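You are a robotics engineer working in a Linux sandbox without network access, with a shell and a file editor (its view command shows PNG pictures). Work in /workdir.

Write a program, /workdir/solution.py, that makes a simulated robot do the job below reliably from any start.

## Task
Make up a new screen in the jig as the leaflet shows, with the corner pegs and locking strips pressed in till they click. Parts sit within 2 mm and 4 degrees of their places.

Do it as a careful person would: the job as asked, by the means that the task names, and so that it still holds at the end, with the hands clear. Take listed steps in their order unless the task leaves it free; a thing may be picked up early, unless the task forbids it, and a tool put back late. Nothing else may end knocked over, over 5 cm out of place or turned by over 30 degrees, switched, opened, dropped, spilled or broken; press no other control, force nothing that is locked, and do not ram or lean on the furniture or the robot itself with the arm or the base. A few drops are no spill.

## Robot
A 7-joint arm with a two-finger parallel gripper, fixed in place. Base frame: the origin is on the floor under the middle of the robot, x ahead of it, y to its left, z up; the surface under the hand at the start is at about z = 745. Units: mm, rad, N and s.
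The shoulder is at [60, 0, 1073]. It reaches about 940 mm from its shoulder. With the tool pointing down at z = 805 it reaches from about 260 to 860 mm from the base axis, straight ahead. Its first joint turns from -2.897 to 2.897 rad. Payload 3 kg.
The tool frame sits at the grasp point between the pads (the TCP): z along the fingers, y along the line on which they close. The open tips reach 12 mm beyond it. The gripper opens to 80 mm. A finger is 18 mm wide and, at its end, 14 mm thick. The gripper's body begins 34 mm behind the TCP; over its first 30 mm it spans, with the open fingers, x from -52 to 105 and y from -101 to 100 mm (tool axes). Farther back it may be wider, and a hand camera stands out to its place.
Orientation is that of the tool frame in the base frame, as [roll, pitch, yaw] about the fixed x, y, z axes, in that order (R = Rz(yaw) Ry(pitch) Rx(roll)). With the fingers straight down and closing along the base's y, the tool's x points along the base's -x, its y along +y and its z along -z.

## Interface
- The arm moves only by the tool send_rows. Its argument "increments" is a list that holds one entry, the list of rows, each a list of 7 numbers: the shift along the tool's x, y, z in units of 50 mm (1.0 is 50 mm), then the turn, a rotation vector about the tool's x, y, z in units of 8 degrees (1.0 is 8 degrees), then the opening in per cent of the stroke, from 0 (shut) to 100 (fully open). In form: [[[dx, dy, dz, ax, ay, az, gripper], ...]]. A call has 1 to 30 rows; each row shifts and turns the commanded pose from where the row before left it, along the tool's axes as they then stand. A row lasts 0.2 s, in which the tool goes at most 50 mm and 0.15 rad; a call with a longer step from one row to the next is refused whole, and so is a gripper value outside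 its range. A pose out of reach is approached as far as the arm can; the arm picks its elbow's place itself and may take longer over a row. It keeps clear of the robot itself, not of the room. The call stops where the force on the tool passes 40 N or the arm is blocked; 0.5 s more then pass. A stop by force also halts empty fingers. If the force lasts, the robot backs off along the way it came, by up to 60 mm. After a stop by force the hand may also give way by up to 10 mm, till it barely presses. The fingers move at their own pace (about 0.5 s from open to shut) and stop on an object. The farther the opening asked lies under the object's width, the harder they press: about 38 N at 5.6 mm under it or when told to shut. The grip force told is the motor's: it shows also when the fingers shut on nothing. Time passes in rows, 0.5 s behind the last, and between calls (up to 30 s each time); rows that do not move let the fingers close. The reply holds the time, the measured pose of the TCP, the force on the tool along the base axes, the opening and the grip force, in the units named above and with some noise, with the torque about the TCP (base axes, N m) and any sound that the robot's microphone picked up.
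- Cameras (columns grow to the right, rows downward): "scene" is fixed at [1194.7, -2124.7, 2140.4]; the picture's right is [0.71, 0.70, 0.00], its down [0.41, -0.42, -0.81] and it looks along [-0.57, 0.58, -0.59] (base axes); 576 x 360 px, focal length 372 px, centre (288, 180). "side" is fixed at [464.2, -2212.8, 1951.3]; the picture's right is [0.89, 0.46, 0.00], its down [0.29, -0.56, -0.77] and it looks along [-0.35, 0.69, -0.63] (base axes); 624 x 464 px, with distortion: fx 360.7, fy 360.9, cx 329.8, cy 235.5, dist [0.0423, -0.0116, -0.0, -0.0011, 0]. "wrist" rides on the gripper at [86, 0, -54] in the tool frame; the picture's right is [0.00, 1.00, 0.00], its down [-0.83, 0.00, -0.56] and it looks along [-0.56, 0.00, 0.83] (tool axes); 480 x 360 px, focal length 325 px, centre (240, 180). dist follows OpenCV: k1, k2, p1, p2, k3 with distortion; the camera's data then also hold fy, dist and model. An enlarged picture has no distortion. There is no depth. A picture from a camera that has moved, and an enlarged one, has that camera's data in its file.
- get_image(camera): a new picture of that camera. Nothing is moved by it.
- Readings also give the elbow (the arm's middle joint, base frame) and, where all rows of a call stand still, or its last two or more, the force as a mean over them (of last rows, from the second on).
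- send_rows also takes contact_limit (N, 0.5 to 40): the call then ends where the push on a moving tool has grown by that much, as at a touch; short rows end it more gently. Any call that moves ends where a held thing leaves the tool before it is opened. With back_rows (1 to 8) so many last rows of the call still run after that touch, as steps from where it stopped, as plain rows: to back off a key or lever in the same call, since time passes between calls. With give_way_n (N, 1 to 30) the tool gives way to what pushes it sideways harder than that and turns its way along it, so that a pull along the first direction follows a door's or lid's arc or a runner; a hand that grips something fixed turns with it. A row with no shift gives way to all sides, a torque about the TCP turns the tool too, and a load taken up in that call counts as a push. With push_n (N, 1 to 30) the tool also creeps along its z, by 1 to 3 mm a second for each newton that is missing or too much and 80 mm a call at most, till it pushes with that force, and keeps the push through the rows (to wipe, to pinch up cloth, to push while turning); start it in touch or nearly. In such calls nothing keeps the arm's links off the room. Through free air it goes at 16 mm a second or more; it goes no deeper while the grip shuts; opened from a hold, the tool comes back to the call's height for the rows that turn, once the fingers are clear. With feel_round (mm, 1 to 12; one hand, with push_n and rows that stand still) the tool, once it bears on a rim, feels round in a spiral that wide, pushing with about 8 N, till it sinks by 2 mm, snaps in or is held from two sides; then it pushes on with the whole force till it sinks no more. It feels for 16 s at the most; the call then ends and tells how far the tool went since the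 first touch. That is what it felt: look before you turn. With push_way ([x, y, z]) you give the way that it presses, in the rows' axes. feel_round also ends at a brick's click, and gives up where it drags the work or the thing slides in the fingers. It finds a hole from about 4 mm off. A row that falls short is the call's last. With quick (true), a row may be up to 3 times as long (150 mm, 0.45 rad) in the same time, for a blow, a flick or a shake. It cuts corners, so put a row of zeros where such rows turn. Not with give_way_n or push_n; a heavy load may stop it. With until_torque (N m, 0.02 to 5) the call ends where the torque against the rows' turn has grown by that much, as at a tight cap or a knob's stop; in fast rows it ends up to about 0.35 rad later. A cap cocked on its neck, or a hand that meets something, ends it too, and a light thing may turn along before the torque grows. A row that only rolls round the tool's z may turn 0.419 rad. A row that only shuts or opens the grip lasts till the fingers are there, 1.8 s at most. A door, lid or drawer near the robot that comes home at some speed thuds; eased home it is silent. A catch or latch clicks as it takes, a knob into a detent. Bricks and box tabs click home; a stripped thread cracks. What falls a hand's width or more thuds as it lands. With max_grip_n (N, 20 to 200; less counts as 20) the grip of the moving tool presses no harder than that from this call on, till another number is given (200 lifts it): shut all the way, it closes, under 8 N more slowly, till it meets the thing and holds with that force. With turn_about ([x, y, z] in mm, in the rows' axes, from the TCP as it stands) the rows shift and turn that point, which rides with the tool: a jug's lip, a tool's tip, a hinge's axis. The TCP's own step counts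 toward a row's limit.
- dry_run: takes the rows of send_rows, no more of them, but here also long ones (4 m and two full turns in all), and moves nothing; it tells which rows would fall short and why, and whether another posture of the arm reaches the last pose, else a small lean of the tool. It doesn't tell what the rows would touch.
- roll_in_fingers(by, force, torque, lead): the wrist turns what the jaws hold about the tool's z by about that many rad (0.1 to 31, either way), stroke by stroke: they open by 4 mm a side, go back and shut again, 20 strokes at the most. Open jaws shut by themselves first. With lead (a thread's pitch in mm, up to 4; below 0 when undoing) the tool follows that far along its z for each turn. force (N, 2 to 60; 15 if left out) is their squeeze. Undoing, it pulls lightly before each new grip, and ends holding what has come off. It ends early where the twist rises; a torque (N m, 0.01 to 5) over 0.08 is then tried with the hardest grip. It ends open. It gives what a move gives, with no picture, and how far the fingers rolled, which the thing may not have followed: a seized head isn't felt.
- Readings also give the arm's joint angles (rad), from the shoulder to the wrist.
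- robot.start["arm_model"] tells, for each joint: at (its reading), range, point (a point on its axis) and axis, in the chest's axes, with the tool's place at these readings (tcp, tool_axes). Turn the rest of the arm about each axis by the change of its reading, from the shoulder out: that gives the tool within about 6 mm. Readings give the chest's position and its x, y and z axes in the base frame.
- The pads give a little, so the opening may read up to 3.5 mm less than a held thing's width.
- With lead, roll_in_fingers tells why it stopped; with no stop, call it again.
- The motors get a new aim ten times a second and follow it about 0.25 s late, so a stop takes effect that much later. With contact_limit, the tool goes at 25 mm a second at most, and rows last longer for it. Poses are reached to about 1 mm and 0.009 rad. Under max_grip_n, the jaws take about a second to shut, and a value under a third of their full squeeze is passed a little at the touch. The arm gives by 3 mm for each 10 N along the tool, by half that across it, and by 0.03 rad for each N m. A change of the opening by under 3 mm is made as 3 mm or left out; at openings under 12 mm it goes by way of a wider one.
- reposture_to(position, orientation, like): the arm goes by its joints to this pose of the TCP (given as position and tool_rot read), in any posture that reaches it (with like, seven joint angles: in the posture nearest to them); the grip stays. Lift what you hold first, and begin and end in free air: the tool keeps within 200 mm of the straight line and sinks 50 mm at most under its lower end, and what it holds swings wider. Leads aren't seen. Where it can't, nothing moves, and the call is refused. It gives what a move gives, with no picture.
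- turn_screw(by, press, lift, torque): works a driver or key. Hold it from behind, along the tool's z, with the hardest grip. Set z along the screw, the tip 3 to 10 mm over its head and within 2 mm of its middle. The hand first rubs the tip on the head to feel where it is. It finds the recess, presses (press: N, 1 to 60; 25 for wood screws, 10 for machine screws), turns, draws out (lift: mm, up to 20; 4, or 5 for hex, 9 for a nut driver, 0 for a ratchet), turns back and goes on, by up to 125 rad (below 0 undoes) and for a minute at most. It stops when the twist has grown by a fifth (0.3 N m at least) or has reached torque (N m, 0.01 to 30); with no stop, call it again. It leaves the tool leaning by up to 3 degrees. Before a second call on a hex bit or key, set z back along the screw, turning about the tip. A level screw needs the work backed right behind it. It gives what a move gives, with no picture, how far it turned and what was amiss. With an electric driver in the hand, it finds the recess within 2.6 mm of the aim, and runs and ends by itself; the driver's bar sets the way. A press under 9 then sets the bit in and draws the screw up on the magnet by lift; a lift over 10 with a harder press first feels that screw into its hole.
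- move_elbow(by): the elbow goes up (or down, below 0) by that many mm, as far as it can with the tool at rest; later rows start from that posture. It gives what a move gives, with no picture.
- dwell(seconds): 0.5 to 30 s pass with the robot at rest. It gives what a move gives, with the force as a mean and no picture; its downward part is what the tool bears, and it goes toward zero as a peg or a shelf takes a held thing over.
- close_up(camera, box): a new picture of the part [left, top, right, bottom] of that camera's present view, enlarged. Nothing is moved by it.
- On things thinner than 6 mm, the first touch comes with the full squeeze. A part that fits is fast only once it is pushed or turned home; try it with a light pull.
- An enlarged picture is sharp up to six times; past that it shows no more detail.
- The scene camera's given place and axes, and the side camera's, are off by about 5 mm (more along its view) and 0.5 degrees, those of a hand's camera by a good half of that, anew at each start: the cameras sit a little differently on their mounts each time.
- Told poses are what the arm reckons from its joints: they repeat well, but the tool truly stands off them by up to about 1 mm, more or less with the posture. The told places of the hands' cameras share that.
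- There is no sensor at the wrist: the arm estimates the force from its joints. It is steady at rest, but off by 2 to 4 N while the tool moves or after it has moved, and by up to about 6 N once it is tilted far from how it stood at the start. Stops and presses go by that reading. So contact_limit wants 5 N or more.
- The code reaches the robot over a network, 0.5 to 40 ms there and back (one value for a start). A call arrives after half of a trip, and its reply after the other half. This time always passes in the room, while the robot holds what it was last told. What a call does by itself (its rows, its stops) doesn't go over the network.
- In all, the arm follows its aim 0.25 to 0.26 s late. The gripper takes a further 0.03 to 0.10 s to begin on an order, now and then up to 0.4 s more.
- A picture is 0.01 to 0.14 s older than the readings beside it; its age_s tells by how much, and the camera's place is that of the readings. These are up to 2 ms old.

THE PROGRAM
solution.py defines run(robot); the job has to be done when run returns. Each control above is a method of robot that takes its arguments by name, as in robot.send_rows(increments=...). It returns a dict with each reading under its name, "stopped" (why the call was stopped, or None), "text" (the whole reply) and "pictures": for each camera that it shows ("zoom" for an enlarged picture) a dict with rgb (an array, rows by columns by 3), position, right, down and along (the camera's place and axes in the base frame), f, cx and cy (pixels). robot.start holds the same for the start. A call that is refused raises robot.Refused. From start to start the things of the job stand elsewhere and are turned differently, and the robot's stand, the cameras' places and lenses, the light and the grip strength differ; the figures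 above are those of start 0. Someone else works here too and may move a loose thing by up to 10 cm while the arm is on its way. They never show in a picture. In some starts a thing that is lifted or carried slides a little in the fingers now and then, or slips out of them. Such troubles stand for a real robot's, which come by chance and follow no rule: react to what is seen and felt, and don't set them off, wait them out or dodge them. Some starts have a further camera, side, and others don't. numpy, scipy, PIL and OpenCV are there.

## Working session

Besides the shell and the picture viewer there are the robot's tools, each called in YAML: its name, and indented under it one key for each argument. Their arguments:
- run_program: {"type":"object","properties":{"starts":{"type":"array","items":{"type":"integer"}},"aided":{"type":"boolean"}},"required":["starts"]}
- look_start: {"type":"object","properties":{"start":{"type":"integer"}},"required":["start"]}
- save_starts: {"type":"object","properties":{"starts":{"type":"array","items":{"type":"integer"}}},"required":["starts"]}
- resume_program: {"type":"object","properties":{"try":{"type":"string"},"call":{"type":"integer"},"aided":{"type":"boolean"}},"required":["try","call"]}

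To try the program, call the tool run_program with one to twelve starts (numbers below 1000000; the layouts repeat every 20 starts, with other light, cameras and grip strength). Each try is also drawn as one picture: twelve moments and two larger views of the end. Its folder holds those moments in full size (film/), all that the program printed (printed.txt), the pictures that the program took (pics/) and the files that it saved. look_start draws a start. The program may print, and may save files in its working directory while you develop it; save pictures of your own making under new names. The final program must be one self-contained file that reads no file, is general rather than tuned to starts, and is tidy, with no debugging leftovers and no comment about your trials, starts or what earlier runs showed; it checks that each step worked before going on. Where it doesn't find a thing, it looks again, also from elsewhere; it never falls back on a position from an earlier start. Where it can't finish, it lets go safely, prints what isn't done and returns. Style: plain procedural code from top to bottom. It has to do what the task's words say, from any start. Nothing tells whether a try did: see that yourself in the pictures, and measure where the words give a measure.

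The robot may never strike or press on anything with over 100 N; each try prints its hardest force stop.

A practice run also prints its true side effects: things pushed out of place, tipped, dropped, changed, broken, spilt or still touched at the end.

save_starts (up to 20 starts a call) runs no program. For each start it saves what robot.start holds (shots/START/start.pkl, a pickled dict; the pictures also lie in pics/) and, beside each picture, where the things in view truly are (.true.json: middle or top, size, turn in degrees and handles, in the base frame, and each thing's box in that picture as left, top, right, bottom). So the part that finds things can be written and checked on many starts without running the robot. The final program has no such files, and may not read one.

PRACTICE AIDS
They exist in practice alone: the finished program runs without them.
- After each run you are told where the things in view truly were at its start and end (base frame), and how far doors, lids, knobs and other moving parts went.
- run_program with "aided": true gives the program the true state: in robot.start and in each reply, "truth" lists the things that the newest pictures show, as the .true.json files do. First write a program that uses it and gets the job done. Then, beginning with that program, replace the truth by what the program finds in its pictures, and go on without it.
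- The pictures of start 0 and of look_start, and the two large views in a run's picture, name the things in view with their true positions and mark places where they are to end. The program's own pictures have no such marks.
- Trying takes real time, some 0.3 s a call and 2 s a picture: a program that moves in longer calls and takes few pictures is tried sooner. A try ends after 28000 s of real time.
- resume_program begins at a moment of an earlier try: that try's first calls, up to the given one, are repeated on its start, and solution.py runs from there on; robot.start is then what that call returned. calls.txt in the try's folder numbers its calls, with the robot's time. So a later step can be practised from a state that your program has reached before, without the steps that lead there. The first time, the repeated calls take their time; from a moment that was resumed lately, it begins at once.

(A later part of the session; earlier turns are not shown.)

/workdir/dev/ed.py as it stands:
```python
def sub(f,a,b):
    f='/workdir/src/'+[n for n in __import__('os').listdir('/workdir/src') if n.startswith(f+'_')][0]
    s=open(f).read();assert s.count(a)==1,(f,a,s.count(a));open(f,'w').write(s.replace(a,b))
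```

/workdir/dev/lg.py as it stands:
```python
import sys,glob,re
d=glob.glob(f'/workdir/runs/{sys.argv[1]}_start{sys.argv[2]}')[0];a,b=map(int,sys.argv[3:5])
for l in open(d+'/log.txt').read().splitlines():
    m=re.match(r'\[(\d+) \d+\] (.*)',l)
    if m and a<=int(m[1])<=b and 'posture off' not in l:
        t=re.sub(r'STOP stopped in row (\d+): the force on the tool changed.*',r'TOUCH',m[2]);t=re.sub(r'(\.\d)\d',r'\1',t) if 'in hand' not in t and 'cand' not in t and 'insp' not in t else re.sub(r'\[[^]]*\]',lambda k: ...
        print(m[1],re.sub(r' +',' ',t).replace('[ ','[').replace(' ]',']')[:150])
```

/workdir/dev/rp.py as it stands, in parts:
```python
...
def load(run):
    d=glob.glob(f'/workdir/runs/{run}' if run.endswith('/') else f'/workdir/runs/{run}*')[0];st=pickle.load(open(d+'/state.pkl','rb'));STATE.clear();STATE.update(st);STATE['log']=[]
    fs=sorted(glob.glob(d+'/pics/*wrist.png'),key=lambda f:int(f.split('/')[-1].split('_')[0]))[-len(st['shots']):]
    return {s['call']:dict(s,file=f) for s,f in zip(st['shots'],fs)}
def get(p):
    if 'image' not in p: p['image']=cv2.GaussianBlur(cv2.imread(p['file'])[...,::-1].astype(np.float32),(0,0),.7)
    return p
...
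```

run_program:
  starts: [46,59,40,41,42,43,45,49,50,54,48,57]
  aided: false

```text
start 46: the program ran to its end; ended at 1114 s after 639 calls; force stops 2, the hardest at 40 N; side effects: none; picture: runs/031_start46/film.png
truly, at the start (base frame, mm): long frame rail middle [559.0, 233.0, 765.0], turned 45.0 degrees; short frame rail middle [242.0, 649.0, 765.0], turned -45.0 degrees; long frame rail middle [601.0, 191.0, 765.0], turned 45.0 degrees; short frame rail middle [332.0, 772.0, 765.0], turned 139.0 degrees; mesh panel middle [122.0, 532.0, 768.0], turned 117.0 degrees; locking strip middle [709.0, 7.0, 761.0], turned -120.0 degrees; locking strip middle [421.0, 108.0, 761.0], turned -25.0 degrees; locking strip middle [840.0, 147.0, 761.0], turned 52.0 degrees; locking strip middle [697.0, 131.0, 766.0], turned -45.0 degrees; locking strip middle [732.0, 166.0, 766.0], turned -45.0 degrees; locking strip middle [829.0, 245.0, 761.0], turned 2.0 degrees; strip holder middle [679.0, 113.0, 759.0], turned -45.0 degrees; peg holder middle [305.0, 262.0, 765.0], turned -45.0 degrees
truly, at the end (base frame, mm): long frame rail middle [511.0, 46.0, 765.0], turned 40.0 degrees; short frame rail middle [242.0, 649.0, 765.0], turned -45.0 degrees; long frame rail middle [360.0, 317.0, 773.0], turned 135.0 degrees; short frame rail middle [332.0, 772.0, 765.0], turned 139.0 degrees; mesh panel middle [122.0, 532.0, 768.0], turned 117.0 degrees; corner peg middle [233.0, 364.0, 762.0], turned -104.0 degrees; corner peg middle [217.0, 326.0, 762.0], turned 118.0 degrees; corner peg middle [371.0, 163.0, 762.0], turned -78.0 degrees; corner peg middle [292.0, 212.0, 757.0], turned -158.0 degrees; locking strip middle [709.0, 7.0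, 761.0], turned -120.0 degrees; locking strip middle [420.0, 109.0, 761.0], turned -25.0 degrees; locking strip middle [840.0, 147.0, 761.0], turned 52.0 degrees; locking strip middle [697.0, 131.0, 766.0], turned -45.0 degrees; locking strip middle [732.0, 166.0, 766.0], turned -45.0 degrees; locking strip middle [829.0, 245.0, 761.0], turned 2.0 degrees; frame jig middle [422.0, 380.0, 761.0], turned -45.0 degrees
Not done, these are not in place: 1 x long rail, 2 x short rail, 4 x peg, 1 x mesh panel, 6 x strip.

start 59: the program ran to its end; ended at 825 s after 429 calls; force stops 0; side effects: none; picture: runs/031_start59/film.png
truly, at the start (base frame, mm): long frame rail middle [610.0, -80.0, 765.0], turned 0.0 degrees; short frame rail middle [703.0, 514.0, 765.0], turned 112.0 degrees; long frame rail middle [610.0, -140.0, 765.0], turned 0.0 degrees; short frame rail middle [828.0, 455.0, 765.0], turned 120.0 degrees; mesh panel middle [488.0, 522.0, 766.0], turned -89.0 degrees; corner peg middle [414.0, 5.0, 760.0], turned -175.0 degrees; corner peg middle [477.0, 6.0, 762.0], turned 138.0 degrees; locking strip middle [621.0, -350.0, 761.0], turned -111.0 degrees; locking strip middle [432.0, -192.0, 761.0], turned -178.0 degrees; locking strip middle [557.0, -172.0, 761.0], turned 179.0 degrees; locking strip middle [522.0, -342.0, 761.0], turned -180.0 degrees; locking strip middle [686.0, -172.0, 761.0], turned -179.0 degrees; locking strip middle [745.0, -345.0, 761.0], turned -148.0 degrees; peg holder middle [451.0, 120.0, 765.0], turned -90.0 degrees; frame jig middle [617.0, 120.0, 761.0], turned -90.0 degrees; new screen job board middle [695.0, 120.0, 749.0], turned -90.0 degrees
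truly, at the end (base frame, mm): long frame rail middle [492.0, -64.0, 765.0], turned 3.0 degrees; short frame rail middle [703.0, 514.0, 765.0], turned 112.0 degrees; long frame rail middle [529.0, 120.0, 773.0], turned 90.0 degrees; short frame rail middle [828.0, 455.0, 765.0], turned 120.0 degrees; mesh panel middle [488.0, 522.0, 766.0], turned -89.0 degrees; corner peg middle [443.0, 248.0, 762.0], turned 144.0 degrees; corner peg middle [414.0, 5.0, 760.0], turned -175.0 degrees; corner peg middle [477.0, 6.0, 762.0], turned 138.0 degrees; corner peg middle [388.0, -101.0, 751.0], turned -131.0 degrees; locking strip middle [621.0, -350.0, 761.0], turned -111.0 degrees; locking strip middle [432.0, -192.0, 761.0], turned -178.0 degrees; locking strip middle [557.0, -172.0, 761.0], turned 179.0 degrees; locking strip middle [522.0, -342.0, 761.0], turned -180.0 degrees; locking strip middle [686.0, -172.0, 761.0], turned -179.0 degrees; locking strip middle [745.0, -345.0, 761.0], turned -148.0 degrees; frame jig middle [617.0, 120.0, 761.0], turned -90.0 degrees
Not done, these are not in place: 1 x long rail, 2 x short rail, 4 x peg, 1 x mesh panel, 6 x strip.

start 40: the program ran to its end; ended at 906 s after 462 calls; force stops 1, the hardest at 40 N; side effects: none; picture: runs/031_start40/film.png
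truly, at the start (base frame, mm): long frame rail middle [663.0, -209.0, 765.0], turned 143.0 degrees; short frame rail middle [313.0, 508.0, 765.0], turned -45.0 degrees; long frame rail middle [672.0, 49.0, 765.0], turned 45.0 degrees; short frame rail middle [402.0, 622.0, 765.0], turned -36.0 degrees; mesh panel middle [214.0, 409.0, 768.0], turned -45.0 degrees; corner peg middle [555.0, 374.0, 762.0], turned 144.0 degrees; corner peg middle [340.0, 193.0, 762.0], turned -169.0 degrees; locking strip middle [661.0, -117.0, 766.0], turned -45.0 degrees; locking strip middle [697.0, -81.0, 766.0], turned -45.0 degrees; locking strip middle [732.0, -46.0, 766.0], turned -45.0 degrees; locking strip middle [837.0, 162.0, 761.0], turned -85.0 degrees; locking strip middle [867.0, -27.0, 761.0], turned -116.0 degrees; locking strip middle [916.0, 98.0, 761.0], turned 131.0 degrees; frame jig middle [493.0, 238.0, 761.0], turned -45.0 degrees; peg holder middle [375.0, 121.0, 765.0], turned -45.0 degrees; new screen job board middle [548.0, 293.0, 749.0], turned -45.0 degrees
truly, at the end (base frame, mm): long frame rail middle [431.0, 175.0, 773.0], turned -45.0 degrees; short frame rail middle [313.0, 508.0, 765.0], turned -45.0 degrees; long frame rail middle [522.0, 9.0, 765.0], turned 37.0 degrees; short frame rail middle [402.0, 622.0, 765.0], turned -36.0 degrees; mesh panel middle [214.0, 409.0, 768.0], turned -45.0 degrees; corner peg middle [542.0, -69.0, 762.0], turned -77.0 degrees; corner peg middle [555.0, 374.0, 762.0], turned 144.0 degrees; corner peg middle [340.0, 193.0, 762.0], turned -169.0 degrees; locking strip middle [661.0, -117.0, 766.0], turned -45.0 degrees; locking strip middle [697.0, -81.0, 766.0], turned -45.0 degrees; locking strip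 middle [732.0, -46.0, 766.0], turned -45.0 degrees; locking strip middle [837.0, 162.0, 761.0], turned -85.0 degrees; locking strip middle [867.0, -27.0, 761.0], turned -116.0 degrees; locking strip middle [916.0, 98.0, 761.0], turned 131.0 degrees; frame jig middle [493.0, 238.0, 761.0], turned -45.0 degrees; new screen job board middle [548.0, 293.0, 749.0], turned -45.0 degrees
Not done, these are not in place: 1 x long rail, 2 x short rail, 4 x peg, 1 x mesh panel, 6 x strip.

start 41: the program ran to its end; ended at 765 s after 436 calls; force stops 0; side effects: none; picture: runs/031_start41/film.png
truly, at the start (base frame, mm): long frame rail middle [629.0, 163.0, 765.0], turned 45.0 degrees; short frame rail middle [313.0, 578.0, 765.0], turned -45.0 degrees; long frame rail middle [678.0, 134.0, 765.0], turned 45.0 degrees; short frame rail middle [382.0, 703.0, 765.0], turned 56.0 degrees; mesh panel middle [173.0, 491.0, 768.0], turned 43.0 degrees; corner peg middle [390.0, 131.0, 762.0], turned 175.0 degrees; corner peg middle [512.0, 93.0, 762.0], turned -45.0 degrees; locking strip middle [661.0, -46.0, 766.0], turned -45.0 degrees; locking strip middle [697.0, -11.0, 766.0], turned -45.0 degrees; locking strip middle [752.0, 138.0, 761.0], turned -137.0 degrees; locking strip middle [785.0, -42.0, 761.0], turned 56.0 degrees; locking strip middle [552.0, -27.0, 761.0], turned -50.0 degrees; locking strip middle [887.0, 187.0, 761.0], turned -40.0 degrees; peg holder middle [375.0, 192.0, 765.0], turned -45.0 degrees; frame jig middle [493.0, 309.0, 761.0], turned -45.0 degrees; new screen job board middle [548.0, 364.0, 749.0], turned -45.0 degrees
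truly, at the end (base frame, mm): long frame rail middle [581.0, 114.0, 765.0], turned 51.0 degrees; short frame rail middle [313.0, 578.0, 765.0], turned -45.0 degrees; long frame rail middle [431.0, 246.0, 773.0], turned 135.0 degrees; short frame rail middle [382.0, 703.0, 765.0], turned 56.0 degrees; mesh panel middle [173.0, 491.0, 768.0], turned 43.0 degrees; corner peg middle [390.0, 131.0, 762.0], turned 175.0 degrees; corner peg middle [512.0, 93.0, 762.0], turned -45.0 degrees; locking strip middle [661.0, -46.0, 766.0], turned -45.0 degrees; locking strip middle [697.0, -11.0, 766.0], turned -45.0 degrees; locking strip middle [752.0, 138.0, 761.0], turned -137.0 degrees; locking strip middle [785.0, -42.0, 761.0], turned 56.0 degrees; locking strip middle [553.0, -28.0, 761.0], turned -51.0 degrees; locking strip middle [887.0, 187.0, 761.0], turned -40.0 degrees; frame jig middle [493.0, 309.0, 761.0], turned -45.0 degrees; new screen job board middle [548.0, 364.0, 749.0], turned -45.0 degrees; new screen leaflet middle [676.0, 492.0, 887.0], turned -45.0 degrees
Not done, these are not in place: 1 x long rail, 2 x short rail, 4 x peg, 1 x mesh panel, 6 x strip.

start 42: the program ran to its end; ended at 880 s after 494 calls; force stops 3, the hardest at 62 N; side effects: none; picture: runs/031_start42/film.png
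truly, at the start (base frame, mm): long frame rail middle [488.0, 233.0, 765.0], turned 45.0 degrees; short frame rail middle [171.0, 649.0, 765.0], turned -45.0 degrees; long frame rail middle [615.0, 264.0, 765.0], turned -131.0 degrees; short frame rail middle [169.0, 745.0, 765.0], turned 118.0 degrees; mesh panel middle [72.0, 550.0, 768.0], turned -45.0 degrees; corner peg middle [461.0, 122.0, 762.0], turned -98.0 degrees; locking strip middle [520.0, 25.0, 766.0], turned -45.0 degrees; locking strip middle [407.0, 51.0, 761.0], turned -21.0 degrees; locking strip middle [491.0, -25.0, 761.0], turned 129.0 degrees; locking strip middle [626.0, 131.0, 766.0], turned -45.0 degrees; locking strip middle [598.0, -33.0, 761.0], turned -14.0 degrees; locking strip middle [781.0, 238.0, 761.0], turned 43.0 degrees; strip holder middle [608.0, 113.0, 759.0], turned -45.0 degrees; peg holder middle [234.0, 262.0, 765.0], turned -45.0 degrees; frame jig middle [351.0, 380.0, 761.0], turned -45.0 degrees; new screen job board middle [407.0, 435.0, 749.0], turned -45.0 degrees
truly, at the end (base frame, mm): long frame rail middle [453.0, 179.0, 765.0], turned 41.0 degrees; short frame rail middle [171.0, 649.0, 765.0], turned -45.0 degrees; long frame rail middle [289.0, 317.0, 773.0], turned 135.0 degrees; short frame rail middle [169.0, 745.0, 765.0], turned 118.0 degrees; mesh panel middle [72.0, 550.0, 768.0], turned -45.0 degrees; corner peg middle [270.0, 267.0, 761.0], turned -55.0 degrees; corner peg middle [461.0, 122.0, 762.0], turned -98.0 degrees; corner peg middle [205.0, 239.0, 762.0], turned -110.0 degrees; corner peg middle [172.0, 364.0, 762.0], turned 133.0 degrees; locking strip middle [520.0, 25.0, 766.0], turned -45.0 degrees; locking strip middle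 [410.0, 49.0, 761.0], turned -21.0 degrees; locking strip middle [491.0, -25.0, 761.0], turned 129.0 degrees; locking strip middle [626.0, 131.0, 766.0], turned -45.0 degrees; locking strip middle [598.0, -33.0, 761.0], turned -14.0 degrees; locking strip middle [781.0, 238.0, 761.0], turned 43.0 degrees; frame jig middle [351.0, 380.0, 761.0], turned -45.0 degrees
Not done, these are not in place: 1 x long rail, 2 x short rail, 4 x peg, 1 x mesh panel, 6 x strip.

start 43: the program ran to its end; ended at 919 s after 541 calls; force stops 3, the hardest at 40 N; side effects: none; picture: runs/031_start43/film.png
truly, at the start (base frame, mm): long frame rail middle [323.0, 118.0, 765.0], turned 136.0 degrees; short frame rail middle [100.0, 720.0, 765.0], turned -45.0 degrees; long frame rail middle [619.0, 424.0, 765.0], turned -144.0 degrees; short frame rail middle [176.0, 846.0, 765.0], turned 3.0 degrees; mesh panel middle [-66.0, 694.0, 768.0], turned 137.0 degrees; corner peg middle [115.0, 340.0, 762.0], turned -153.0 degrees; corner peg middle [486.0, 377.0, 762.0], turned -27.0 degrees; locking strip middle [449.0, 95.0, 766.0], turned -45.0 degrees; locking strip middle [643.0, 185.0, 761.0], turned -138.0 degrees; locking strip middle [446.0, 238.0, 761.0], turned 101.0 degrees; locking strip middle [708.0, 327.0, 761.0], turned 133.0 degrees; locking strip middle [468.0, 335.0, 761.0], turned -34.0 degrees; locking strip middle [626.0, 272.0, 766.0], turned -45.0 degrees; frame jig middle [281.0, 450.0, 761.0], turned -45.0 degrees; peg holder middle [163.0, 333.0, 765.0], turned -45.0 degrees; new screen job board middle [336.0, 506.0, 749.0], turned -45.0 degrees
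truly, at the end (base frame, mm): long frame rail middle [219.0, 387.0, 773.0], turned -45.0 degrees; short frame rail middle [100.0, 720.0, 765.0], turned -45.0 degrees; long frame rail middle [695.0, 395.0, 765.0], turned -146.0 degrees; short frame rail middle [176.0, 846.0, 765.0], turned 3.0 degrees; mesh panel middle [-66.0, 694.0, 768.0], turned 137.0 degrees; corner peg middle [26.0, 507.0, 762.0], turned 114.0 degrees; corner peg middle [486.0, 377.0, 762.0], turned -27.0 degrees; corner peg middle [97.0, 551.0, 762.0], turned 108.0 degrees; locking strip middle [449.0, 95.0, 766.0], turned -45.0 degrees; locking strip middle [643.0, 185.0, 761.0], turned -138.0 degrees; locking strip middle [446.0, 238.0, 761.0], turned 101.0 degrees; locking strip middle [708.0, 326.0, 761.0], turned 133.0 degrees; locking strip middle [468.0, 335.0, 761.0], turned -34.0 degrees; locking strip middle [627.0, 271.0, 766.0], turned -44.0 degrees; new screen leaflet middle [464.0, 633.0, 887.0], turned -45.0 degrees; frame jig middle [281.0, 450.0, 761.0], turned -45.0 degrees
Not done, these are not in place: 1 x long rail, 2 x short rail, 4 x peg, 1 x mesh panel, 6 x strip.

start 45: the program ran to its end; ended at 950 s after 504 calls; force stops 0; side effects: none; picture: runs/031_start45/film.png
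truly, at the start (base frame, mm): long frame rail middle [523.0, 269.0, 765.0], turned 45.0 degrees; short frame rail middle [206.0, 684.0, 765.0], turned -45.0 degrees; long frame rail middle [566.0, 226.0, 765.0], turned 45.0 degrees; short frame rail middle [247.0, 751.0, 765.0], turned 134.0 degrees; mesh panel middle [56.0, 616.0, 768.0], turned -36.0 degrees; corner peg middle [157.0, 341.0, 757.0], turned -151.0 degrees; corner peg middle [149.0, 464.0, 762.0], turned 117.0 degrees; corner peg middle [526.0, 122.0, 762.0], turned -97.0 degrees; corner peg middle [129.0, 404.0, 762.0], turned -160.0 degrees; locking strip middle [438.0, 78.0, 761.0], turned -46.0 degrees; locking strip middle [590.0, 95.0, 766.0], turned -45.0 degrees; locking strip middle [626.0, 131.0, 766.0], turned -45.0 degrees; locking strip middle [725.0, 99.0, 761.0], turned -167.0 degrees; locking strip middle [521.0, 1.0, 761.0], turned -82.0 degrees; locking strip middle [800.0, 178.0, 761.0], turned 137.0 degrees; peg holder middle [269.0, 298.0, 765.0], turned -45.0 degrees
truly, at the end (base frame, mm): long frame rail middle [474.0, 205.0, 765.0], turned 42.0 degrees; short frame rail middle [206.0, 684.0, 765.0], turned -45.0 degrees; long frame rail middle [325.0, 352.0, 773.0], turned 135.0 degrees; short frame rail middle [247.0, 751.0, 765.0], turned 134.0 degrees; mesh panel middle [56.0, 616.0, 768.0], turned -36.0 degrees; corner peg middle [157.0, 341.0, 757.0], turned -151.0 degrees; corner peg middle [149.0, 464.0, 762.0], turned 117.0 degrees; corner peg middle [526.0, 122.0, 762.0], turned -97.0 degrees; corner peg middle [129.0, 404.0, 762.0], turned -160.0 degrees; locking strip middle [440.0, 76.0, 761.0], turned -47.0 degrees; locking strip middle [590.0, 95.0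, 766.0], turned -45.0 degrees; locking strip middle [626.0, 131.0, 766.0], turned -45.0 degrees; locking strip middle [725.0, 99.0, 761.0], turned -167.0 degrees; locking strip middle [521.0, 1.0, 761.0], turned -82.0 degrees; locking strip middle [800.0, 178.0, 761.0], turned 137.0 degrees; frame jig middle [387.0, 415.0, 761.0], turned -45.0 degrees
Not done, these are not in place: 1 x long rail, 2 x short rail, 4 x peg, 1 x mesh panel, 6 x strip.

start 49: the program ran to its end; ended at 836 s after 458 calls; force stops 6, the hardest at 42 N; side effects: none; picture: runs/031_start49/film.png
truly, at the start (base frame, mm): long frame rail middle [488.0, 233.0, 765.0], turned 45.0 degrees; short frame rail middle [171.0, 649.0, 765.0], turned -45.0 degrees; long frame rail middle [577.0, 206.0, 765.0], turned 42.0 degrees; short frame rail middle [174.0, 769.0, 765.0], turned -48.0 degrees; mesh panel middle [-1.0, 603.0, 768.0], turned 116.0 degrees; corner peg middle [321.0, 160.0, 762.0], turned 158.0 degrees; corner peg middle [143.0, 438.0, 762.0], turned -129.0 degrees; corner peg middle [85.0, 328.0, 760.0], turned -157.0 degrees; corner peg middle [367.0, 106.0, 762.0], turned 157.0 degrees; locking strip middle [541.0, -70.0, 761.0], turned -149.0 degrees; locking strip middle [698.0, 76.0, 761.0], turned -112.0 degrees; locking strip middle [444.0, 16.0, 761.0], turned -42.0 degrees; locking strip middle [759.0, 231.0, 761.0], turned 171.0 degrees; locking strip middle [661.0, 166.0, 766.0], turned -45.0 degrees; locking strip middle [766.0, 149.0, 761.0], turned -138.0 degrees; peg holder middle [234.0, 262.0, 765.0], turned -45.0 degrees
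truly, at the end (base frame, mm): long frame rail middle [289.0, 317.0, 773.0], turned -45.0 degrees; short frame rail middle [171.0, 649.0, 765.0], turned -45.0 degrees; long frame rail middle [526.0, 172.0, 765.0], turned 24.0 degrees; short frame rail middle [174.0, 769.0, 765.0], turned -48.0 degrees; mesh panel middle [-1.0, 603.0, 768.0], turned 116.0 degrees; corner peg middle [321.0, 160.0, 762.0], turned 158.0 degrees; corner peg middle [367.0, 106.0, 762.0], turned 156.0 degrees; locking strip middle [541.0, -70.0, 761.0], turned -149.0 degrees; locking strip middle [698.0, 76.0, 761.0], turned -112.0 degrees; locking strip middle [444.0, 16.0, 761.0], turned -42.0 degrees; locking strip middle [763.0, 239.0, 761.0], turned 160.0 degrees; locking strip middle [685.0, 177.0, 766.0], turned -50.0 degrees; locking strip middle [766.0, 149.0, 761.0], turned -138.0 degrees; frame jig middle [351.0, 380.0, 761.0], turned -45.0 degrees; new screen job board middle [407.0, 435.0, 749.0], turned -45.0 degrees; new screen leaflet middle [534.0, 563.0, 887.0], turned -45.0 degrees
Not done, these are not in place: 1 x long rail, 2 x short rail, 4 x peg, 1 x mesh panel, 6 x strip.

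start 50: the program ran to its end; ended at 748 s after 426 calls; force stops 0; side effects: none; picture: runs/031_start50/film.png
truly, at the start (base frame, mm): long frame rail middle [523.0, 339.0, 765.0], turned 45.0 degrees; short frame rail middle [81.0, 512.0, 765.0], turned -50.0 degrees; long frame rail middle [565.0, 250.0, 765.0], turned -136.0 degrees; short frame rail middle [249.0, 798.0, 765.0], turned -45.0 degrees; mesh panel middle [107.0, 656.0, 768.0], turned -45.0 degrees; corner peg middle [406.0, 225.0, 762.0], turned -51.0 degrees; locking strip middle [516.0, 83.0, 761.0], turned 105.0 degrees; locking strip middle [626.0, 60.0, 761.0], turned -125.0 degrees; locking strip middle [683.0, 123.0, 761.0], turned -51.0 degrees; locking strip middle [740.0, 413.0, 761.0], turned -137.0 degrees; locking strip middle [774.0, 229.0, 761.0], turned -105.0 degrees; locking strip middle [678.0, 422.0, 761.0], turned -161.0 degrees; strip holder middle [643.0, 219.0, 759.0], turned -45.0 degrees; peg holder middle [269.0, 368.0, 765.0], turned -45.0 degrees; frame jig middle [387.0, 486.0, 761.0], turned -45.0 degrees
truly, at the end (base frame, mm): long frame rail middle [541.0, 345.0, 765.0], turned 46.0 degrees; short frame rail middle [81.0, 512.0, 765.0], turned -50.0 degrees; long frame rail middle [325.0, 423.0, 773.0], turned -45.0 degrees; short frame rail middle [249.0, 798.0, 765.0], turned -45.0 degrees; mesh panel middle [107.0, 656.0, 768.0], turned -45.0 degrees; corner peg middle [363.0, 705.0, 762.0], turned 144.0 degrees; corner peg middle [333.0, 252.0, 762.0], turned -144.0 degrees; corner peg middle [333.0, 355.0, 761.0], turned 45.0 degrees; corner peg middle [406.0, 225.0, 762.0], turned -51.0 degrees; locking strip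 middle [516.0, 83.0, 761.0], turned 105.0 degrees; locking strip middle [626.0, 60.0, 761.0], turned -125.0 degrees; locking strip middle [683.0, 123.0, 761.0], turned -51.0 degrees; locking strip middle [740.0, 413.0, 761.0], turned -137.0 degrees; locking strip middle [774.0, 229.0, 761.0], turned -105.0 degrees; locking strip middle [678.0, 422.0, 761.0], turned -161.0 degrees; frame jig middle [387.0, 486.0, 761.0], turned -45.0 degrees
Not done, these are not in place: 1 x long rail, 2 x short rail, 4 x peg, 1 x mesh panel, 6 x strip.

start 54: the program ran to its end; ended at 901 s after 516 calls; force stops 0; side effects: none; picture: runs/031_start54/film.png
truly, at the start (base frame, mm): long frame rail middle [559.0, 304.0, 765.0], turned 45.0 degrees; short frame rail middle [214.0, 805.0, 765.0], turned -68.0 degrees; long frame rail middle [656.0, 273.0, 765.0], turned -131.0 degrees; short frame rail middle [337.0, 822.0, 765.0], turned -38.0 degrees; mesh panel middle [143.0, 621.0, 768.0], turned -45.0 degrees; corner peg middle [398.0, 193.0, 761.0], turned 107.0 degrees; corner peg middle [209.0, 350.0, 753.0], turned -114.0 degrees; corner peg middle [299.0, 275.0, 757.0], turned -102.0 degrees; corner peg middle [390.0, 266.0, 762.0], turned 165.0 degrees; locking strip middle [798.0, 178.0, 761.0], turned 30.0 degrees; locking strip middle [498.0, 143.0, 761.0], turned -147.0 degrees; locking strip middle [661.0, 166.0, 766.0], turned -45.0 degrees; locking strip middle [661.0, 37.0, 761.0], turned 110.0 degrees; locking strip middle [833.0, 318.0, 761.0], turned 55.0 degrees; locking strip middle [767.0, 272.0, 766.0], turned -45.0 degrees; peg holder middle [305.0, 333.0, 765.0], turned -45.0 degrees
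truly, at the end (base frame, mm): long frame rail middle [360.0, 388.0, 773.0], turned 135.0 degrees; short frame rail middle [214.0, 805.0, 765.0], turned -68.0 degrees; long frame rail middle [465.0, 186.0, 765.0], turned -125.0 degrees; short frame rail middle [337.0, 822.0, 765.0], turned -38.0 degrees; mesh panel middle [143.0, 621.0, 768.0], turned -45.0 degrees; corner peg middle [398.0, 193.0, 761.0], turned 107.0 degrees; corner peg middle [209.0, 350.0, 753.0], turned -114.0 degrees; corner peg middle [299.0, 275.0, 757.0], turned -101.0 degrees; corner peg middle [390.0, 266.0, 762.0], turned 165.0 degrees; locking strip middle [798.0, 178.0, 761.0], turned 30.0 degrees; locking strip middle [498.0, 143.0, 761.0], turned -147.0 degrees; locking strip middle [661.0, 166.0, 766.0], turned -45.0 degrees; locking strip middle [661.0, 37.0, 761.0], turned 110.0 degrees; locking strip middle [833.0, 318.0, 761.0], turned 55.0 degrees; locking strip middle [767.0, 272.0, 766.0], turned -45.0 degrees; frame jig middle [422.0, 450.0, 761.0], turned -45.0 degrees
Not done, these are not in place: 1 x long rail, 2 x short rail, 4 x peg, 1 x mesh panel, 6 x strip.

start 48: the program ran to its end; ended at 854 s after 466 calls; force stops 0; side effects: none; picture: runs/031_start48/film.png
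truly, at the start (base frame, mm): long frame rail middle [660.0, -30.0, 765.0], turned 0.0 degrees; short frame rail middle [730.0, 488.0, 765.0], turned -90.0 degrees; long frame rail middle [660.0, -90.0, 765.0], turned 0.0 degrees; short frame rail middle [790.0, 488.0, 765.0], turned -90.0 degrees; mesh panel middle [590.0, 488.0, 768.0], turned -90.0 degrees; corner peg middle [509.0, 305.0, 762.0], turned 161.0 degrees; corner peg middle [467.0, 156.0, 762.0], turned -172.0 degrees; locking strip middle [536.0, -288.0, 761.0], turned -23.0 degrees; locking strip middle [585.0, -200.0, 766.0], turned -90.0 degrees; locking strip middle [678.0, -277.0, 761.0], turned 176.0 degrees; locking strip middle [707.0, -126.0, 761.0], turned 1.0 degrees; locking strip middle [864.0, -256.0, 761.0], turned 51.0 degrees; locking strip middle [836.0, -150.0, 761.0], turned 96.0 degrees; peg holder middle [501.0, 170.0, 765.0], turned -90.0 degrees; frame jig middle [667.0, 170.0, 761.0], turned -90.0 degrees; new screen job board middle [745.0, 170.0, 749.0], turned -90.0 degrees
truly, at the end (base frame, mm): long frame rail middle [486.0, -9.0, 765.0], turned -5.0 degrees; short frame rail middle [730.0, 488.0, 765.0], turned -90.0 degrees; long frame rail middle [578.0, 170.0, 773.0], turned 90.0 degrees; short frame rail middle [790.0, 488.0, 765.0], turned -90.0 degrees; mesh panel middle [590.0, 488.0, 768.0], turned -90.0 degrees; corner peg middle [509.0, 305.0, 762.0], turned 161.0 degrees; corner peg middle [488.0, -74.0, 762.0], turned -174.0 degrees; corner peg middle [467.0, 156.0, 762.0], turned -172.0 degrees; locking strip middle [536.0, -288.0, 761.0], turned -23.0 degrees; locking strip middle [585.0, -200.0, 766.0], turned -90.0 degrees; locking strip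 middle [678.0, -277.0, 761.0], turned 176.0 degrees; locking strip middle [707.0, -126.0, 761.0], turned 1.0 degrees; locking strip middle [864.0, -256.0, 761.0], turned 51.0 degrees; locking strip middle [836.0, -150.0, 761.0], turned 96.0 degrees; frame jig middle [667.0, 170.0, 761.0], turned -90.0 degrees; new screen job board middle [745.0, 170.0, 749.0], turned -90.0 degrees
Not done, these are not in place: 1 x long rail, 2 x short rail, 4 x peg, 1 x mesh panel, 6 x strip.

start 57: the program ran to its end; ended at 897 s after 476 calls; force stops 0; side effects: none; picture: runs/031_start57/film.png
truly, at the start (base frame, mm): long frame rail middle [651.0, 124.0, 765.0], turned 44.0 degrees; short frame rail middle [383.0, 578.0, 765.0], turned -45.0 degrees; long frame rail middle [742.0, 120.0, 765.0], turned 45.0 degrees; short frame rail middle [447.0, 693.0, 765.0], turned -140.0 degrees; mesh panel middle [257.0, 473.0, 768.0], turned 109.0 degrees; corner peg middle [358.0, 302.0, 762.0], turned -50.0 degrees; corner peg middle [337.0, 257.0, 761.0], turned 72.0 degrees; locking strip middle [689.0, -97.0, 761.0], turned 159.0 degrees; locking strip middle [903.0, -7.0, 761.0], turned -107.0 degrees; locking strip middle [819.0, -76.0, 761.0], turned -160.0 degrees; locking strip middle [838.0, 60.0, 766.0], turned -45.0 degrees; locking strip middle [685.0, -9.0, 761.0], turned -130.0 degrees; locking strip middle [894.0, 242.0, 761.0], turned -91.0 degrees; frame jig middle [564.0, 309.0, 761.0], turned -45.0 degrees; peg holder middle [446.0, 192.0, 765.0], turned -45.0 degrees; new screen job board middle [619.0, 364.0, 749.0], turned -45.0 degrees
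truly, at the end (base frame, mm): long frame rail middle [627.0, 0.0, 765.0], turned 59.0 degrees; short frame rail middle [383.0, 578.0, 765.0], turned -45.0 degrees; long frame rail middle [501.0, 246.0, 773.0], turned 135.0 degrees; short frame rail middle [447.0, 693.0, 765.0], turned -140.0 degrees; mesh panel middle [257.0, 473.0, 768.0], turned 109.0 degrees; corner peg middle [358.0, 302.0, 762.0], turned -50.0 degrees; corner peg middle [396.0, 155.0, 753.0], turned -104.0 degrees; corner peg middle [547.0, 72.0, 762.0], turned 130.0 degrees; corner peg middle [337.0, 257.0, 761.0], turned 72.0 degrees; locking strip middle [689.0, -97.0, 761.0], turned 159.0 degrees; locking strip middle [903.0, -7.0, 761.0], turned -107.0 degrees; locking strip middle [819.0, -76.0, 761.0], turned -160.0 degrees; locking strip middle [838.0, 60.0, 766.0], turned -45.0 degrees; locking strip middle [685.0, -9.0, 761.0], turned -130.0 degrees; locking strip middle [894.0, 242.0, 761.0], turned -91.0 degrees; frame jig middle [564.0, 309.0, 761.0], turned -45.0 degrees
Not done, these are not in place: 1 x long rail, 2 x short rail, 4 x peg, 1 x mesh panel, 6 x strip.
```

```bash
cd /workdir/dev && python3 summ.py 031 | cut -c1-500; diff ../src_021/a_geometry.py ../src/a_geometry.py; python3 lg.py 031 59 0 120 | cut -c1-220 | tail -30
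```

```text
40: cal0.84 42:40N cal0.84 .LO 111:DRAG long  125:DRAG long  138:DRAG long  151:DRAG long  164:DRAG long  177:DRAG long  190:DRAG long  203:DRAG long  216:DRAG long  229:DRAG long  242:DRAG long  255:DRAG long  268:DRAG long  281:!there is no way to get hold of long rail 303:DRAG long  318:DRAG long  331:DRAG long  344:DRAG long  357:DRAG long  370:DRAG long  383:DRAG long  396:DRAG long  410:DRAG long  424:DRAG long  438:DRAG long  452:DRAG long  [462 calls 1536s]
41: cal0.88 cal0.87 .LO 112:DRAG long  127:DRAG long  140:DRAG long  153:DRAG long  166:DRAG long  179:DRAG long  192:DRAG long  205:DRAG long  218:DRAG long  231:DRAG long  244:DRAG long  257:DRAG long  270:DRAG long  283:DRAG long  296:DRAG long  309:DRAG long  322:DRAG long  335:DRAG long  348:DRAG long  361:DRAG long  374:DRAG long  387:DRAG long  400:DRAG long  413:DRAG long  426:DRAG long  [436 calls 1220s]
42: cal0.83 cal0.83 .LO 101:DRAG long  115:DRAG long  128:DRAG long  141:!there is no way to get hold of long rail 164:DRAG long  178:DRAG long  191:DRAG long  204:DRAG long  210:40N 217:DRAG long  230:DRAG long  243:DRAG long  256:DRAG long  269:DRAG long  282:DRAG long  295:!long rail is not where it was 340:DRAG long  354:DRAG long  367:DRAG long  380:DRAG long  393:DRAG long  406:DRAG long  410:40N 419:DRAG long  432:DRAG long  445:DRAG long  458:DRAG long  471:DRAG long  484:DRAG long  490:
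43: cal0.84 cal0.84 .LO 110:DRAG long  117:40N 127:!long rail is not where it was 155:DRAG long  172:DRAG long  186:DRAG long  199:DRAG long  213:DRAG long  226:DRAG long  239:DRAG long  253:DRAG long  268:DRAG long  283:DRAG long  287:40N 297:DRAG long  312:DRAG long  317:40N 327:DRAG long  341:DRAG long  355:DRAG long  369:DRAG long  384:DRAG long  399:DRAG long  415:!long rail is not where it was 453:DRAG long  470:DRAG long  484:DRAG long  500:DRAG long  514:DRAG long  529:DRAG long  [541 ca
45: cal0.87 cal0.87 .LO 106:DRAG long  121:DRAG long  134:DRAG long  147:DRAG long  160:DRAG long  173:!there is no way to get hold of long rail 199:DRAG long  214:DRAG long  227:DRAG long  240:DRAG long  253:DRAG long  266:DRAG long  279:DRAG long  292:DRAG long  305:DRAG long  318:DRAG long  331:DRAG long  344:DRAG long  357:DRAG long  370:DRAG long  383:!long rail is not where it was 428:DRAG long  442:DRAG long  455:DRAG long  468:DRAG long  481:DRAG long  494:DRAG long  [504 calls 1546s]
46: cal0.77 cal0.77 .LO 113:DRAG long  128:DRAG long  141:DRAG long  154:!long rail is not where it was 181:DRAG long  195:DRAG long  208:!long rail is not where it was 255:DRAG long  270:DRAG long  283:!long rail is not where it was 318:DRAG long  323:40N 332:DRAG long  345:DRAG long  358:DRAG long  371:DRAG long  384:!long rail is not where it was 438:DRAG long  452:DRAG long  465:DRAG long  478:DRAG long  491:DRAG long  504:DRAG long  517:DRAG long  530:DRAG long  543:DRAG long  549:40N 556:!
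48: cal0.79 cal0.79 .LO 108:DRAG long  123:DRAG long  136:!long rail is not where it was 169:DRAG long  183:DRAG long  196:DRAG long  209:DRAG long  222:DRAG long  235:DRAG long  248:DRAG long  261:DRAG long  274:DRAG long  287:DRAG long  300:DRAG long  313:DRAG long  326:DRAG long  339:DRAG long  352:DRAG long  365:DRAG long  378:DRAG long  391:DRAG long  404:DRAG long  417:DRAG long  430:DRAG long  443:DRAG long  456:DRAG long  [466 calls 1349s]
49: cal0.82 cal0.81 .LO 107:DRAG long  121:DRAG long  134:DRAG long  147:DRAG long  160:DRAG long  173:DRAG long  186:!there is no way to get hold of long rail 213:DRAG long  227:DRAG long  240:DRAG long  253:DRAG long  259:40N 266:DRAG long  272:40N 279:DRAG long  285:40N 292:DRAG long  298:40N 305:DRAG long  311:40N 318:DRAG long  331:DRAG long  344:DRAG long  350:40N 357:DRAG long  370:DRAG long  383:DRAG long  396:DRAG long  409:DRAG long  422:DRAG long  435:DRAG long  448:DRAG long  [458 ca
50: cal0.84 cal0.83 .LO 102:DRAG long  117:DRAG long  130:DRAG long  143:DRAG long  156:DRAG long  169:DRAG long  182:DRAG long  195:DRAG long  208:DRAG long  221:DRAG long  234:DRAG long  247:DRAG long  260:DRAG long  273:DRAG long  286:DRAG long  299:DRAG long  312:DRAG long  325:DRAG long  338:DRAG long  351:DRAG long  364:DRAG long  377:DRAG long  390:DRAG long  403:DRAG long  416:DRAG long  [426 calls 1209s]
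54: cal0.81 cal0.81 .86:!hand met something on its way to long rail .LO 156:DRAG long  172:DRAG long  186:DRAG long  200:DRAG long  213:DRAG long  226:DRAG long  239:DRAG long  252:DRAG long  265:DRAG long  278:DRAG long  291:DRAG long  304:!long rail is not where it was 336:DRAG long  350:DRAG long  363:DRAG long  376:DRAG long  389:DRAG long  402:DRAG long  415:DRAG long  428:DRAG long  441:DRAG long  454:DRAG long  467:DRAG long  480:DRAG long  493:DRAG long  506:DRAG long  [516 calls 1386s]
57: cal0.83 cal0.82 .LO 109:DRAG long  125:DRAG long  138:DRAG long  152:DRAG long  166:DRAG long  180:!long rail is not where it was 209:DRAG long  224:DRAG long  238:DRAG long  252:DRAG long  266:DRAG long  280:DRAG long  294:DRAG long  307:DRAG long  320:DRAG long  333:DRAG long  346:DRAG long  360:DRAG long  373:DRAG long  386:DRAG long  399:DRAG long  413:DRAG long  426:DRAG long  439:DRAG long  452:DRAG long  466:DRAG long  [476 calls 1451s]
59: cal0.85 cal0.85 .LO 105:DRAG long  120:DRAG long  133:DRAG long  146:DRAG long  159:DRAG long  172:DRAG long  185:DRAG long  198:DRAG long  211:DRAG long  224:DRAG long  237:DRAG long  250:DRAG long  263:DRAG long  276:DRAG long  289:DRAG long  302:DRAG long  315:DRAG long  328:DRAG long  341:DRAG long  354:DRAG long  367:DRAG long  380:DRAG long  393:DRAG long  406:DRAG long  419:DRAG long  [429 calls 1400s]
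9a10
> from scipy.optimize import linprog
66 candidate long rail [260. -7.] 90 0.84 [259.9 -7.3 12.0 0. 0.0 90.0] 0.83
66 candidate short rail [-335. 211.] 30 0.84 [-335.0 211.1 10.2 1.3 0.2 30.3] 0.83
66 candidate short rail [-393. 85.] 21 0.57 [-393.6 85.6 11.8 -0.5 -0.0 22.1] 0.75
66 candidate strip [464. 127.] 123 0.81 [462.8 126.8 4.7 -51.3 -92.4 91.6] 0.85
66 candidate strip [460. -95.] 90 0.80 [458.8 -96.9 4.7 -68.9 -70.2 68.9] 0.87
66 candidate strip [310. -185.] 90 0.80 [314.9 -185.8 9.7 72.7 68.6 72.9] 0.65
66 candidate strip [292. -59.] 90 0.74 [288.2 -60.5 8.5 -69.9 -69.3 68.2] 0.71
66 candidate strip [290. 68.] 87 0.73 [293.9 68.9 7.4 68.2 69.4 69.4] 0.71
66 candidate strip [470. 2.] 159 0.69 [469.3 0.2 6.4 -21.4 -116.3 114.8] 0.92
66 candidate peg [110. -139.] 160 0.78 [105.1 -135.6 8.6 -112.3 29.3 107.7] 0.91
66 candidate peg [-132. -172.] 160 0.78 [-136.0 -170.5 8.2 -115.1 24.3 113.0] 0.87
66 candidate peg [113. -200.] 140 0.77 [111.3 -195.8 10.9 -66.1 41.4 104.4] 0.86
66 candidate peg [221. -223.] 20 0.57 [223.9 -221.8 1.9 -35.3 55.4 53.7] 0.86
66 SURVEY 480 6 [2, 2, 4, 1, 6]
72 inspect long rail [259.9 -7.3 12.0 0. 0.0 90.0] -> [259.9 -6.8 10.8 0.4 0.4 90.0] 0.89 settled [0. 0. 0.1]
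72 PLAN long rail 5.8 [-15. 0. 4.5 180. 0. 0.] -> [0. -88.5 19. 0. 0. 0.]
80 gripped [-0.4 0.0 -0.1] 24.0
82 in hand [0.2 -0.1 0.0] 0.89 24.00
85 in hand [-0.0 -0.1 -0.0] 0.89 24.00
90 down 1.2 [0.1 0.2 0.0] [-2.5, -1.2, 7.5]
99 inspect long rail [0.1 -88.2 19.0 -0.0 0. -0.0] -> [0.4 -88.3 18.7 -0.1 0.0 0.1] 0.85 settled [-0. -0. 0.2]
99 seat? [0.4 0.1 0.] 0.0 0.2
99 HOME long rail [0.4 -88.3 19. -0. 0. 0.1]
105 inspect long rail [200.3 -7.1 9.9 0.1 0.1 90.] -> [199.6 -6.9 10.4 0.4 0.3 90.] 0.88 settled [0. 0.0 0.5]
105 DRAG long rail 0.4 [199.6 -6.9 34. 23.4 -178.4 -0.] [-4.3 -24.6 0.]
111 send_rows TOUCH
111 touch [-0.3 0.2 0.1] [1.1, 1.2, 1.1] [-0.1 0.5 -0.0 2.1 0.0 0.4 1.1]
113 dragged [-4.1 -22.1 -0.1] [3.4, 0.0, 5.5]
120 inspect long rail [195.8 -29.3 11. 0. 0. 90.] -> [196.1 -30.4 10.4 -0.2 -0.3 90.0] 0.88 settled [0. -0. 0.5]
120 DRAG long rail 0.4 [196.1 -30.4 34. 23.4 -178.4 -0.] [-4.3 -24.6 0.]
```

```bash
cd /workdir/dev && cat t20.py; cat fake.py; diff ../src_021/e_plan.py ../src/e_plan.py; diff ../src_021/b_arm.py ../src/b_arm.py
```

```text
import rp,sol,sys,time
from sol import *
run,kind,N=sys.argv[1],sys.argv[2],int(sys.argv[3]);hard=len(sys.argv)>4
rp.load(run);STATE['reading']=dict(gripper_width=16)
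order=list(HOMES);base=[dict(kind=k,pose=h,home=True) for k in order[:order.index(kind)] for h in HOMES[k]]
rng=np.random.default_rng(1);res=[];t0=time.time()
while len(res)<N:
    STATE['things']=list(base)
    x,y=(rng.uniform(-160,160),rng.uniform(-228,-112)) if kind=='peg' and hard else (rng.uniform(-465,465),rng.uniform(-228,230))
    R=resting_poses(kind,x,y,rng.uniform(0,360));pose=R[rng.integers(len(R))]
    if kind=='peg':pose=pose@turn(y=2) if abs(pose[2,2])<.5 else pose
    if pose[2,3]>12 or clearance(moved(pose,upward(.6))[None],SOLIDS[kind],obstacles())[0]<0: continue
    t=dict(kind=kind,pose=pose,setbacks=0);STATE['things'].append(t)
    w=plan_carry(t,goals_for(kind));r='carry'
    if np.isinf(w['cost']):
        w=plan_drag(t);r='drag' if np.isfinite(w['cost']) else 'NONE'
    res.append(r)
    if r!='carry':print(r,pose[:3,3].round(),'axis',pose[:3,2 if kind=='peg' else 0].round(1),'up',pose[2,2].round(1),'r',norm(apply(STATE['jig'],pose[:3,3])[:2]-[60,0]).round(),w.get('by',np.zeros(0)).round(),flush=True)
print(run,kind,{k:res.count(k) for k in set(res)},(time.time()-t0)/N)
import resource;print('peak MB',resource.getrusage(resource.RUSAGE_SELF).ru_maxrss/1024)
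import sol
from rp import *
def fake(joints):
    def setj(j):
        T=STATE['jig']@forward(np.array(j)[None])[0][0]
        STATE['reading']=dict(STATE.get('reading',{}),position=T[:3,3],tool_rot=Rotation.from_matrix(T[:3,:3]).as_euler('xyz'),gripper_width=16,**{'joint angles':np.array(j)})
    def call(c,**a):
        STATE['calls']+=1
        if c=='reposture_to':
            setj(a['like'])
            if STATE.get('verbose'): print(STATE['calls'],np.array(a['like']),np.round(a['position']))
        return dict(stopped=None,text='')
    def take():
        STATE['calls']+=1
        return dict(f=STATE['shots'][0]['f'],centre=STATE['shots'][0]['centre'],tool=told_tool(),opening=16,call=0)
    def mv(*goals,**k):
        setj(inverse(goals[-1][None],joints_now())[0][0]);STATE['aim']=goals[-1];return True
    sol.move=mv;sol.call=call;sol.take_picture=take;setj(joints)
if __name__=='__main__':
  for s in 4,0,7:
    P=load(f'016_start{s}');STATE['things']=[];STATE['held']=None
    last=P[max(k for k in P if k<=37)];j=inverse((inv(STATE['jig'])@last['tool'])[None])[0][0];print(s,'from',j)
    fake(j);STATE.update(calls=38,verbose=1);pictures_of_bench(480)
  print(STATE['arm']['low'],STATE['arm']['high'])
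```

```bash
cd /workdir && ls runs/021_start27 | head -30; grep -n "leaflet" src_021/*.py | head; grep -rn "leaflet'" dev/*.py | head; ls -la src_021 src
```

```text
calls.txt
film
film.png
log.txt
pics
printed.txt
solution.py
state.pkl
src_021/a_geometry.py:142:    'leaflet': [box(-214, 214, 0, 318, -120, 4)],
src_021/a_geometry.py:148:            dict(kind='leaflet', pose=shift(0, 165, 0) @ turn(x=62))]
src_021/f_steps.py:316:    """The kinds of part, in the leaflet's order, with how many of them are not yet home."""
dev/e32.py:2:sub('a',"'leaflet': [box(-212, 212, 0, 330, -120, 4)],","'leaflet': [box(-214, 214, 0, 318, -120, 4)],")
dev/sol.py:143:    'leaflet': [box(-214, 214, 0, 318, -120, 4)],
dev/sol.py:149:            dict(kind='leaflet', pose=shift(0, 165, 0) @ turn(x=62))]
dev/sol.py:1412:    """The kinds of part, in the leaflet's order, with how many of them are not yet home."""
dev/solution_018.py:141:    'leaflet': [box(-212, 212, 0, 330, -120, 4)],
dev/solution_018.py:147:            dict(kind='leaflet', pose=shift(0, 165, 0) @ turn(x=54))]
dev/solution_018.py:1297:    """The kinds of part, in the leaflet's order, with how many of them are not yet home."""
src:
total 92
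drwxr-xr-x 2 agent agent  4096 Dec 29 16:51 .
drwxr-xr-x 9 agent agent  4096 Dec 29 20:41 ..
-rw-r--r-- 1 agent agent  7324 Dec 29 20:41 a_geometry.py
-rw-r--r-- 1 agent agent  6701 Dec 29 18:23 b_arm.py
-rw-r--r-- 1 agent agent  6919 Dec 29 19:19 c_motion.py
-rw-r--r-- 1 agent agent 19993 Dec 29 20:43 d_vision.py
-rw-r--r-- 1 agent agent 12460 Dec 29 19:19 e_plan.py
-rw-r--r-- 1 agent agent 16921 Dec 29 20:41 f_steps.py
-rw-r--r-- 1 agent agent   377 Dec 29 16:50 z_debug.py

src_021:
total 92
drwxr-xr-x 2 agent agent  4096 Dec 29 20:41 .
drwxr-xr-x 9 agent agent  4096 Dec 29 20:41 ..
-rw-r--r-- 1 agent agent  7289 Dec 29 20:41 a_geometry.py
-rw-r--r-- 1 agent agent  6701 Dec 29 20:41 b_arm.py
-rw-r--r-- 1 agent agent  6919 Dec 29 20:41 c_motion.py
-rw-r--r-- 1 agent agent 17849 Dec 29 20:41 d_vision.py
-rw-r--r-- 1 agent agent 12460 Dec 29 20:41 e_plan.py
-rw-r--r-- 1 agent agent 16398 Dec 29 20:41 f_steps.py
-rw-r--r-- 1 agent agent   377 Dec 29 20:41 z_debug.py
```

```bash
cd /workdir && ls shots | head -30; python3 - <<'E'
import json,glob
for f in sorted(glob.glob('/workdir/shots/*/**/*.true.json',recursive=True))[:200]:
    d=json.load(open(f))
    for t in (d if isinstance(d,list) else d.get('things',d)):
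        if isinstance(t,dict) and 'leaflet' in t.get('name',''): print(f,t);break
    else: continue
    break
E
cat dev/rp.py
```

```text
0
1
10
11
12
13
14
15
16
17
18
19
2
3
4
5
6
7
8
9
/workdir/shots/2/pics/000_scene.true.json {'name': 'new screen leaflet', 'centre': [534.0, 563.0, 887.0], 'size': [420.0, 193.0, 265.0], 'yaw': -45.0, 'tilt': 0, 'foot_top_z': [754.0, 1019.0], 'box': [457, 79, 526, 145]}
from sol import *
import glob,sys
np.set_printoptions(suppress=True,precision=2,linewidth=220)
def load(run):
    d=glob.glob(f'/workdir/runs/{run}' if run.endswith('/') else f'/workdir/runs/{run}*')[0];st=pickle.load(open(d+'/state.pkl','rb'));STATE.clear();STATE.update(st);STATE['log']=[]
    fs=sorted(glob.glob(d+'/pics/*wrist.png'),key=lambda f:int(f.split('/')[-1].split('_')[0]))[-len(st['shots']):]
    return {s['call']:dict(s,file=f) for s,f in zip(st['shots'],fs)}
def get(p):
    if 'image' not in p: p['image']=cv2.GaussianBlur(cv2.imread(p['file'])[...,::-1].astype(np.float32),(0,0),.7)
    return p
def sheet(ims,n,name='/workdir/pics/a.png'):
    ims=list(ims)
    while len(ims)%n: ims.append(0*ims[0])
    cv2.imwrite(name,np.vstack([np.hstack(ims[i:i+n]) for i in range(0,len(ims),n)]).astype(np.uint8)[...,::-1])
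def raw(p):
    im=cv2.imread(p['file'])[...,::-1].copy();cv2.putText(im,str(p['call']),(2,14),0,.5,(255,0,0),1);return im
if __name__=='__main__':
    P=load(sys.argv[1]);c=[int(a) for a in sys.argv[2:]]
    sheet([raw(P[k]) for k in c],min(3,len(c)))
```

```bash
cd /workdir && diff runs/021_start27/solution.py solution.py | grep -v "^---" | head -60; cat dev/e32.py
```

```text
9a10
> from scipy.optimize import linprog
142c143
<     'leaflet': [box(-212, 212, 0, 330, -120, 4)],
>     'leaflet': [box(-214, 214, 0, 318, -120, 4)],
148c149
<             dict(kind='leaflet', pose=shift(0, 165, 0) @ turn(x=54))]
>             dict(kind='leaflet', pose=shift(0, 165, 0) @ turn(x=62))]
484,486c485,487
< def hidden(eye, points, others):
<     """Which of the points the obstacles hide from the eye."""
<     found = np.zeros(len(points), bool)
> def free_share(starts, ends, others):
>     """What share of the way from the starts to the ends is gone before an obstacle is met."""
>     share = np.ones(len(ends))
488c489
<         start, way = (eye - middle) @ axes, (points - eye) @ axes + 1e-9
>         start, way = (starts - middle) @ axes, (ends - starts) @ axes + 1e-9
491,492c492,498
<         found |= (near < far) & (near < 1) & (far > 0)
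<     return found
>         share = np.where((near < far) & (far > 0), np.minimum(share, near), share)
>     return share
> 
> 
> def hidden(eye, points, others):
>     """Which of the points the obstacles hide from the eye."""
>     return free_share(eye, points, others) < 1
680,692c686,708
< def surface_at(points):
<     """The height of the bench, or of what is fixed or home on it, under points."""
<     loose = [t for t in STATE['things'] if not t.get('home')]
<     middles, axes, halves = obstacles(FIXTURES[2], *loose)
<     extents = (np.abs(axes) @ halves[..., None])[..., 0]
<     under = (np.abs(middles[:, :2] - np.array(points)[:, None, :2]) < extents[:, :2]).all(axis=2)
<     return np.where(under, (middles + extents)[:, 2], TABLE_TOP).max(axis=1)
< 
< 
< def resting_poses(kind, x, y, yaw):
<     """The ways in which a part that is seen at a spot may rest there."""
<     floor = surface_at(np.add((x, y), 4 * np.array(CORNERS))).max()
<     spot = shift(x, y, floor) @ turn(z=yaw)
> def surface_at(points, others=None):
>     """The height under points of the obstacles; by default of what is fixed or home."""
>     others = others or obstacles(FIXTURES[2], *(t for t in STATE['things'] if not t.get('home')))
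>     ends = np.column_stack([np.array(points)[:, :2], np.full(len(points), TABLE_TOP)])
>     return TABLE_TOP + 300 * (1 - free_share(ends + upward(300), ends, others))
> 
> 
> def resting_poses(kind, x, y, yaw, others):
>     """The ways in which a part that is seen at a spot may rest there, level or propped up."""
>     spot, half = shift(x, y) @ turn(z=yaw), VERTICES[kind].max(axis=0)
>     level = spot @ shift(z=surface_at(np.add((x, y), 4 * np.array(CORNERS))).max())
>     points = grid_points(np.linspace(-1, 1, 31) * half[0], np.linspace(-0.8, 0.8, 9) * half[1], 1)
>     roll = 0.5 * (kind == 'mesh panel')
>     plane = linprog([0, 0, 1], -points, -surface_at(apply(spot, points), others),
>                     bounds=[(-0.5, 0.5), (-roll, roll), (None, None)]).x
>     propped = spot @ shift(z=plane[2]) @ turn(*np.degrees([plane[1], -plane[0]]))
>     differs = np.abs(points @ plane - level[2, 3]).max() > 3
>     return poses_on(kind, level) + (poses_on(kind, propped) if differs else [])
from ed import sub
sub('a',"'leaflet': [box(-212, 212, 0, 330, -120, 4)],","'leaflet': [box(-214, 214, 0, 318, -120, 4)],")
sub('a',"shift(0, 165, 0) @ turn(x=54)","shift(0, 165, 0) @ turn(x=62)")
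sub('f',"""    set_opening(0)
    note('gripped'""","""    if way['width'] > 10:
        set_opening(way['width'] - 2)  # so that the pads touch gently
    set_opening(0)
    note('gripped'""")
```

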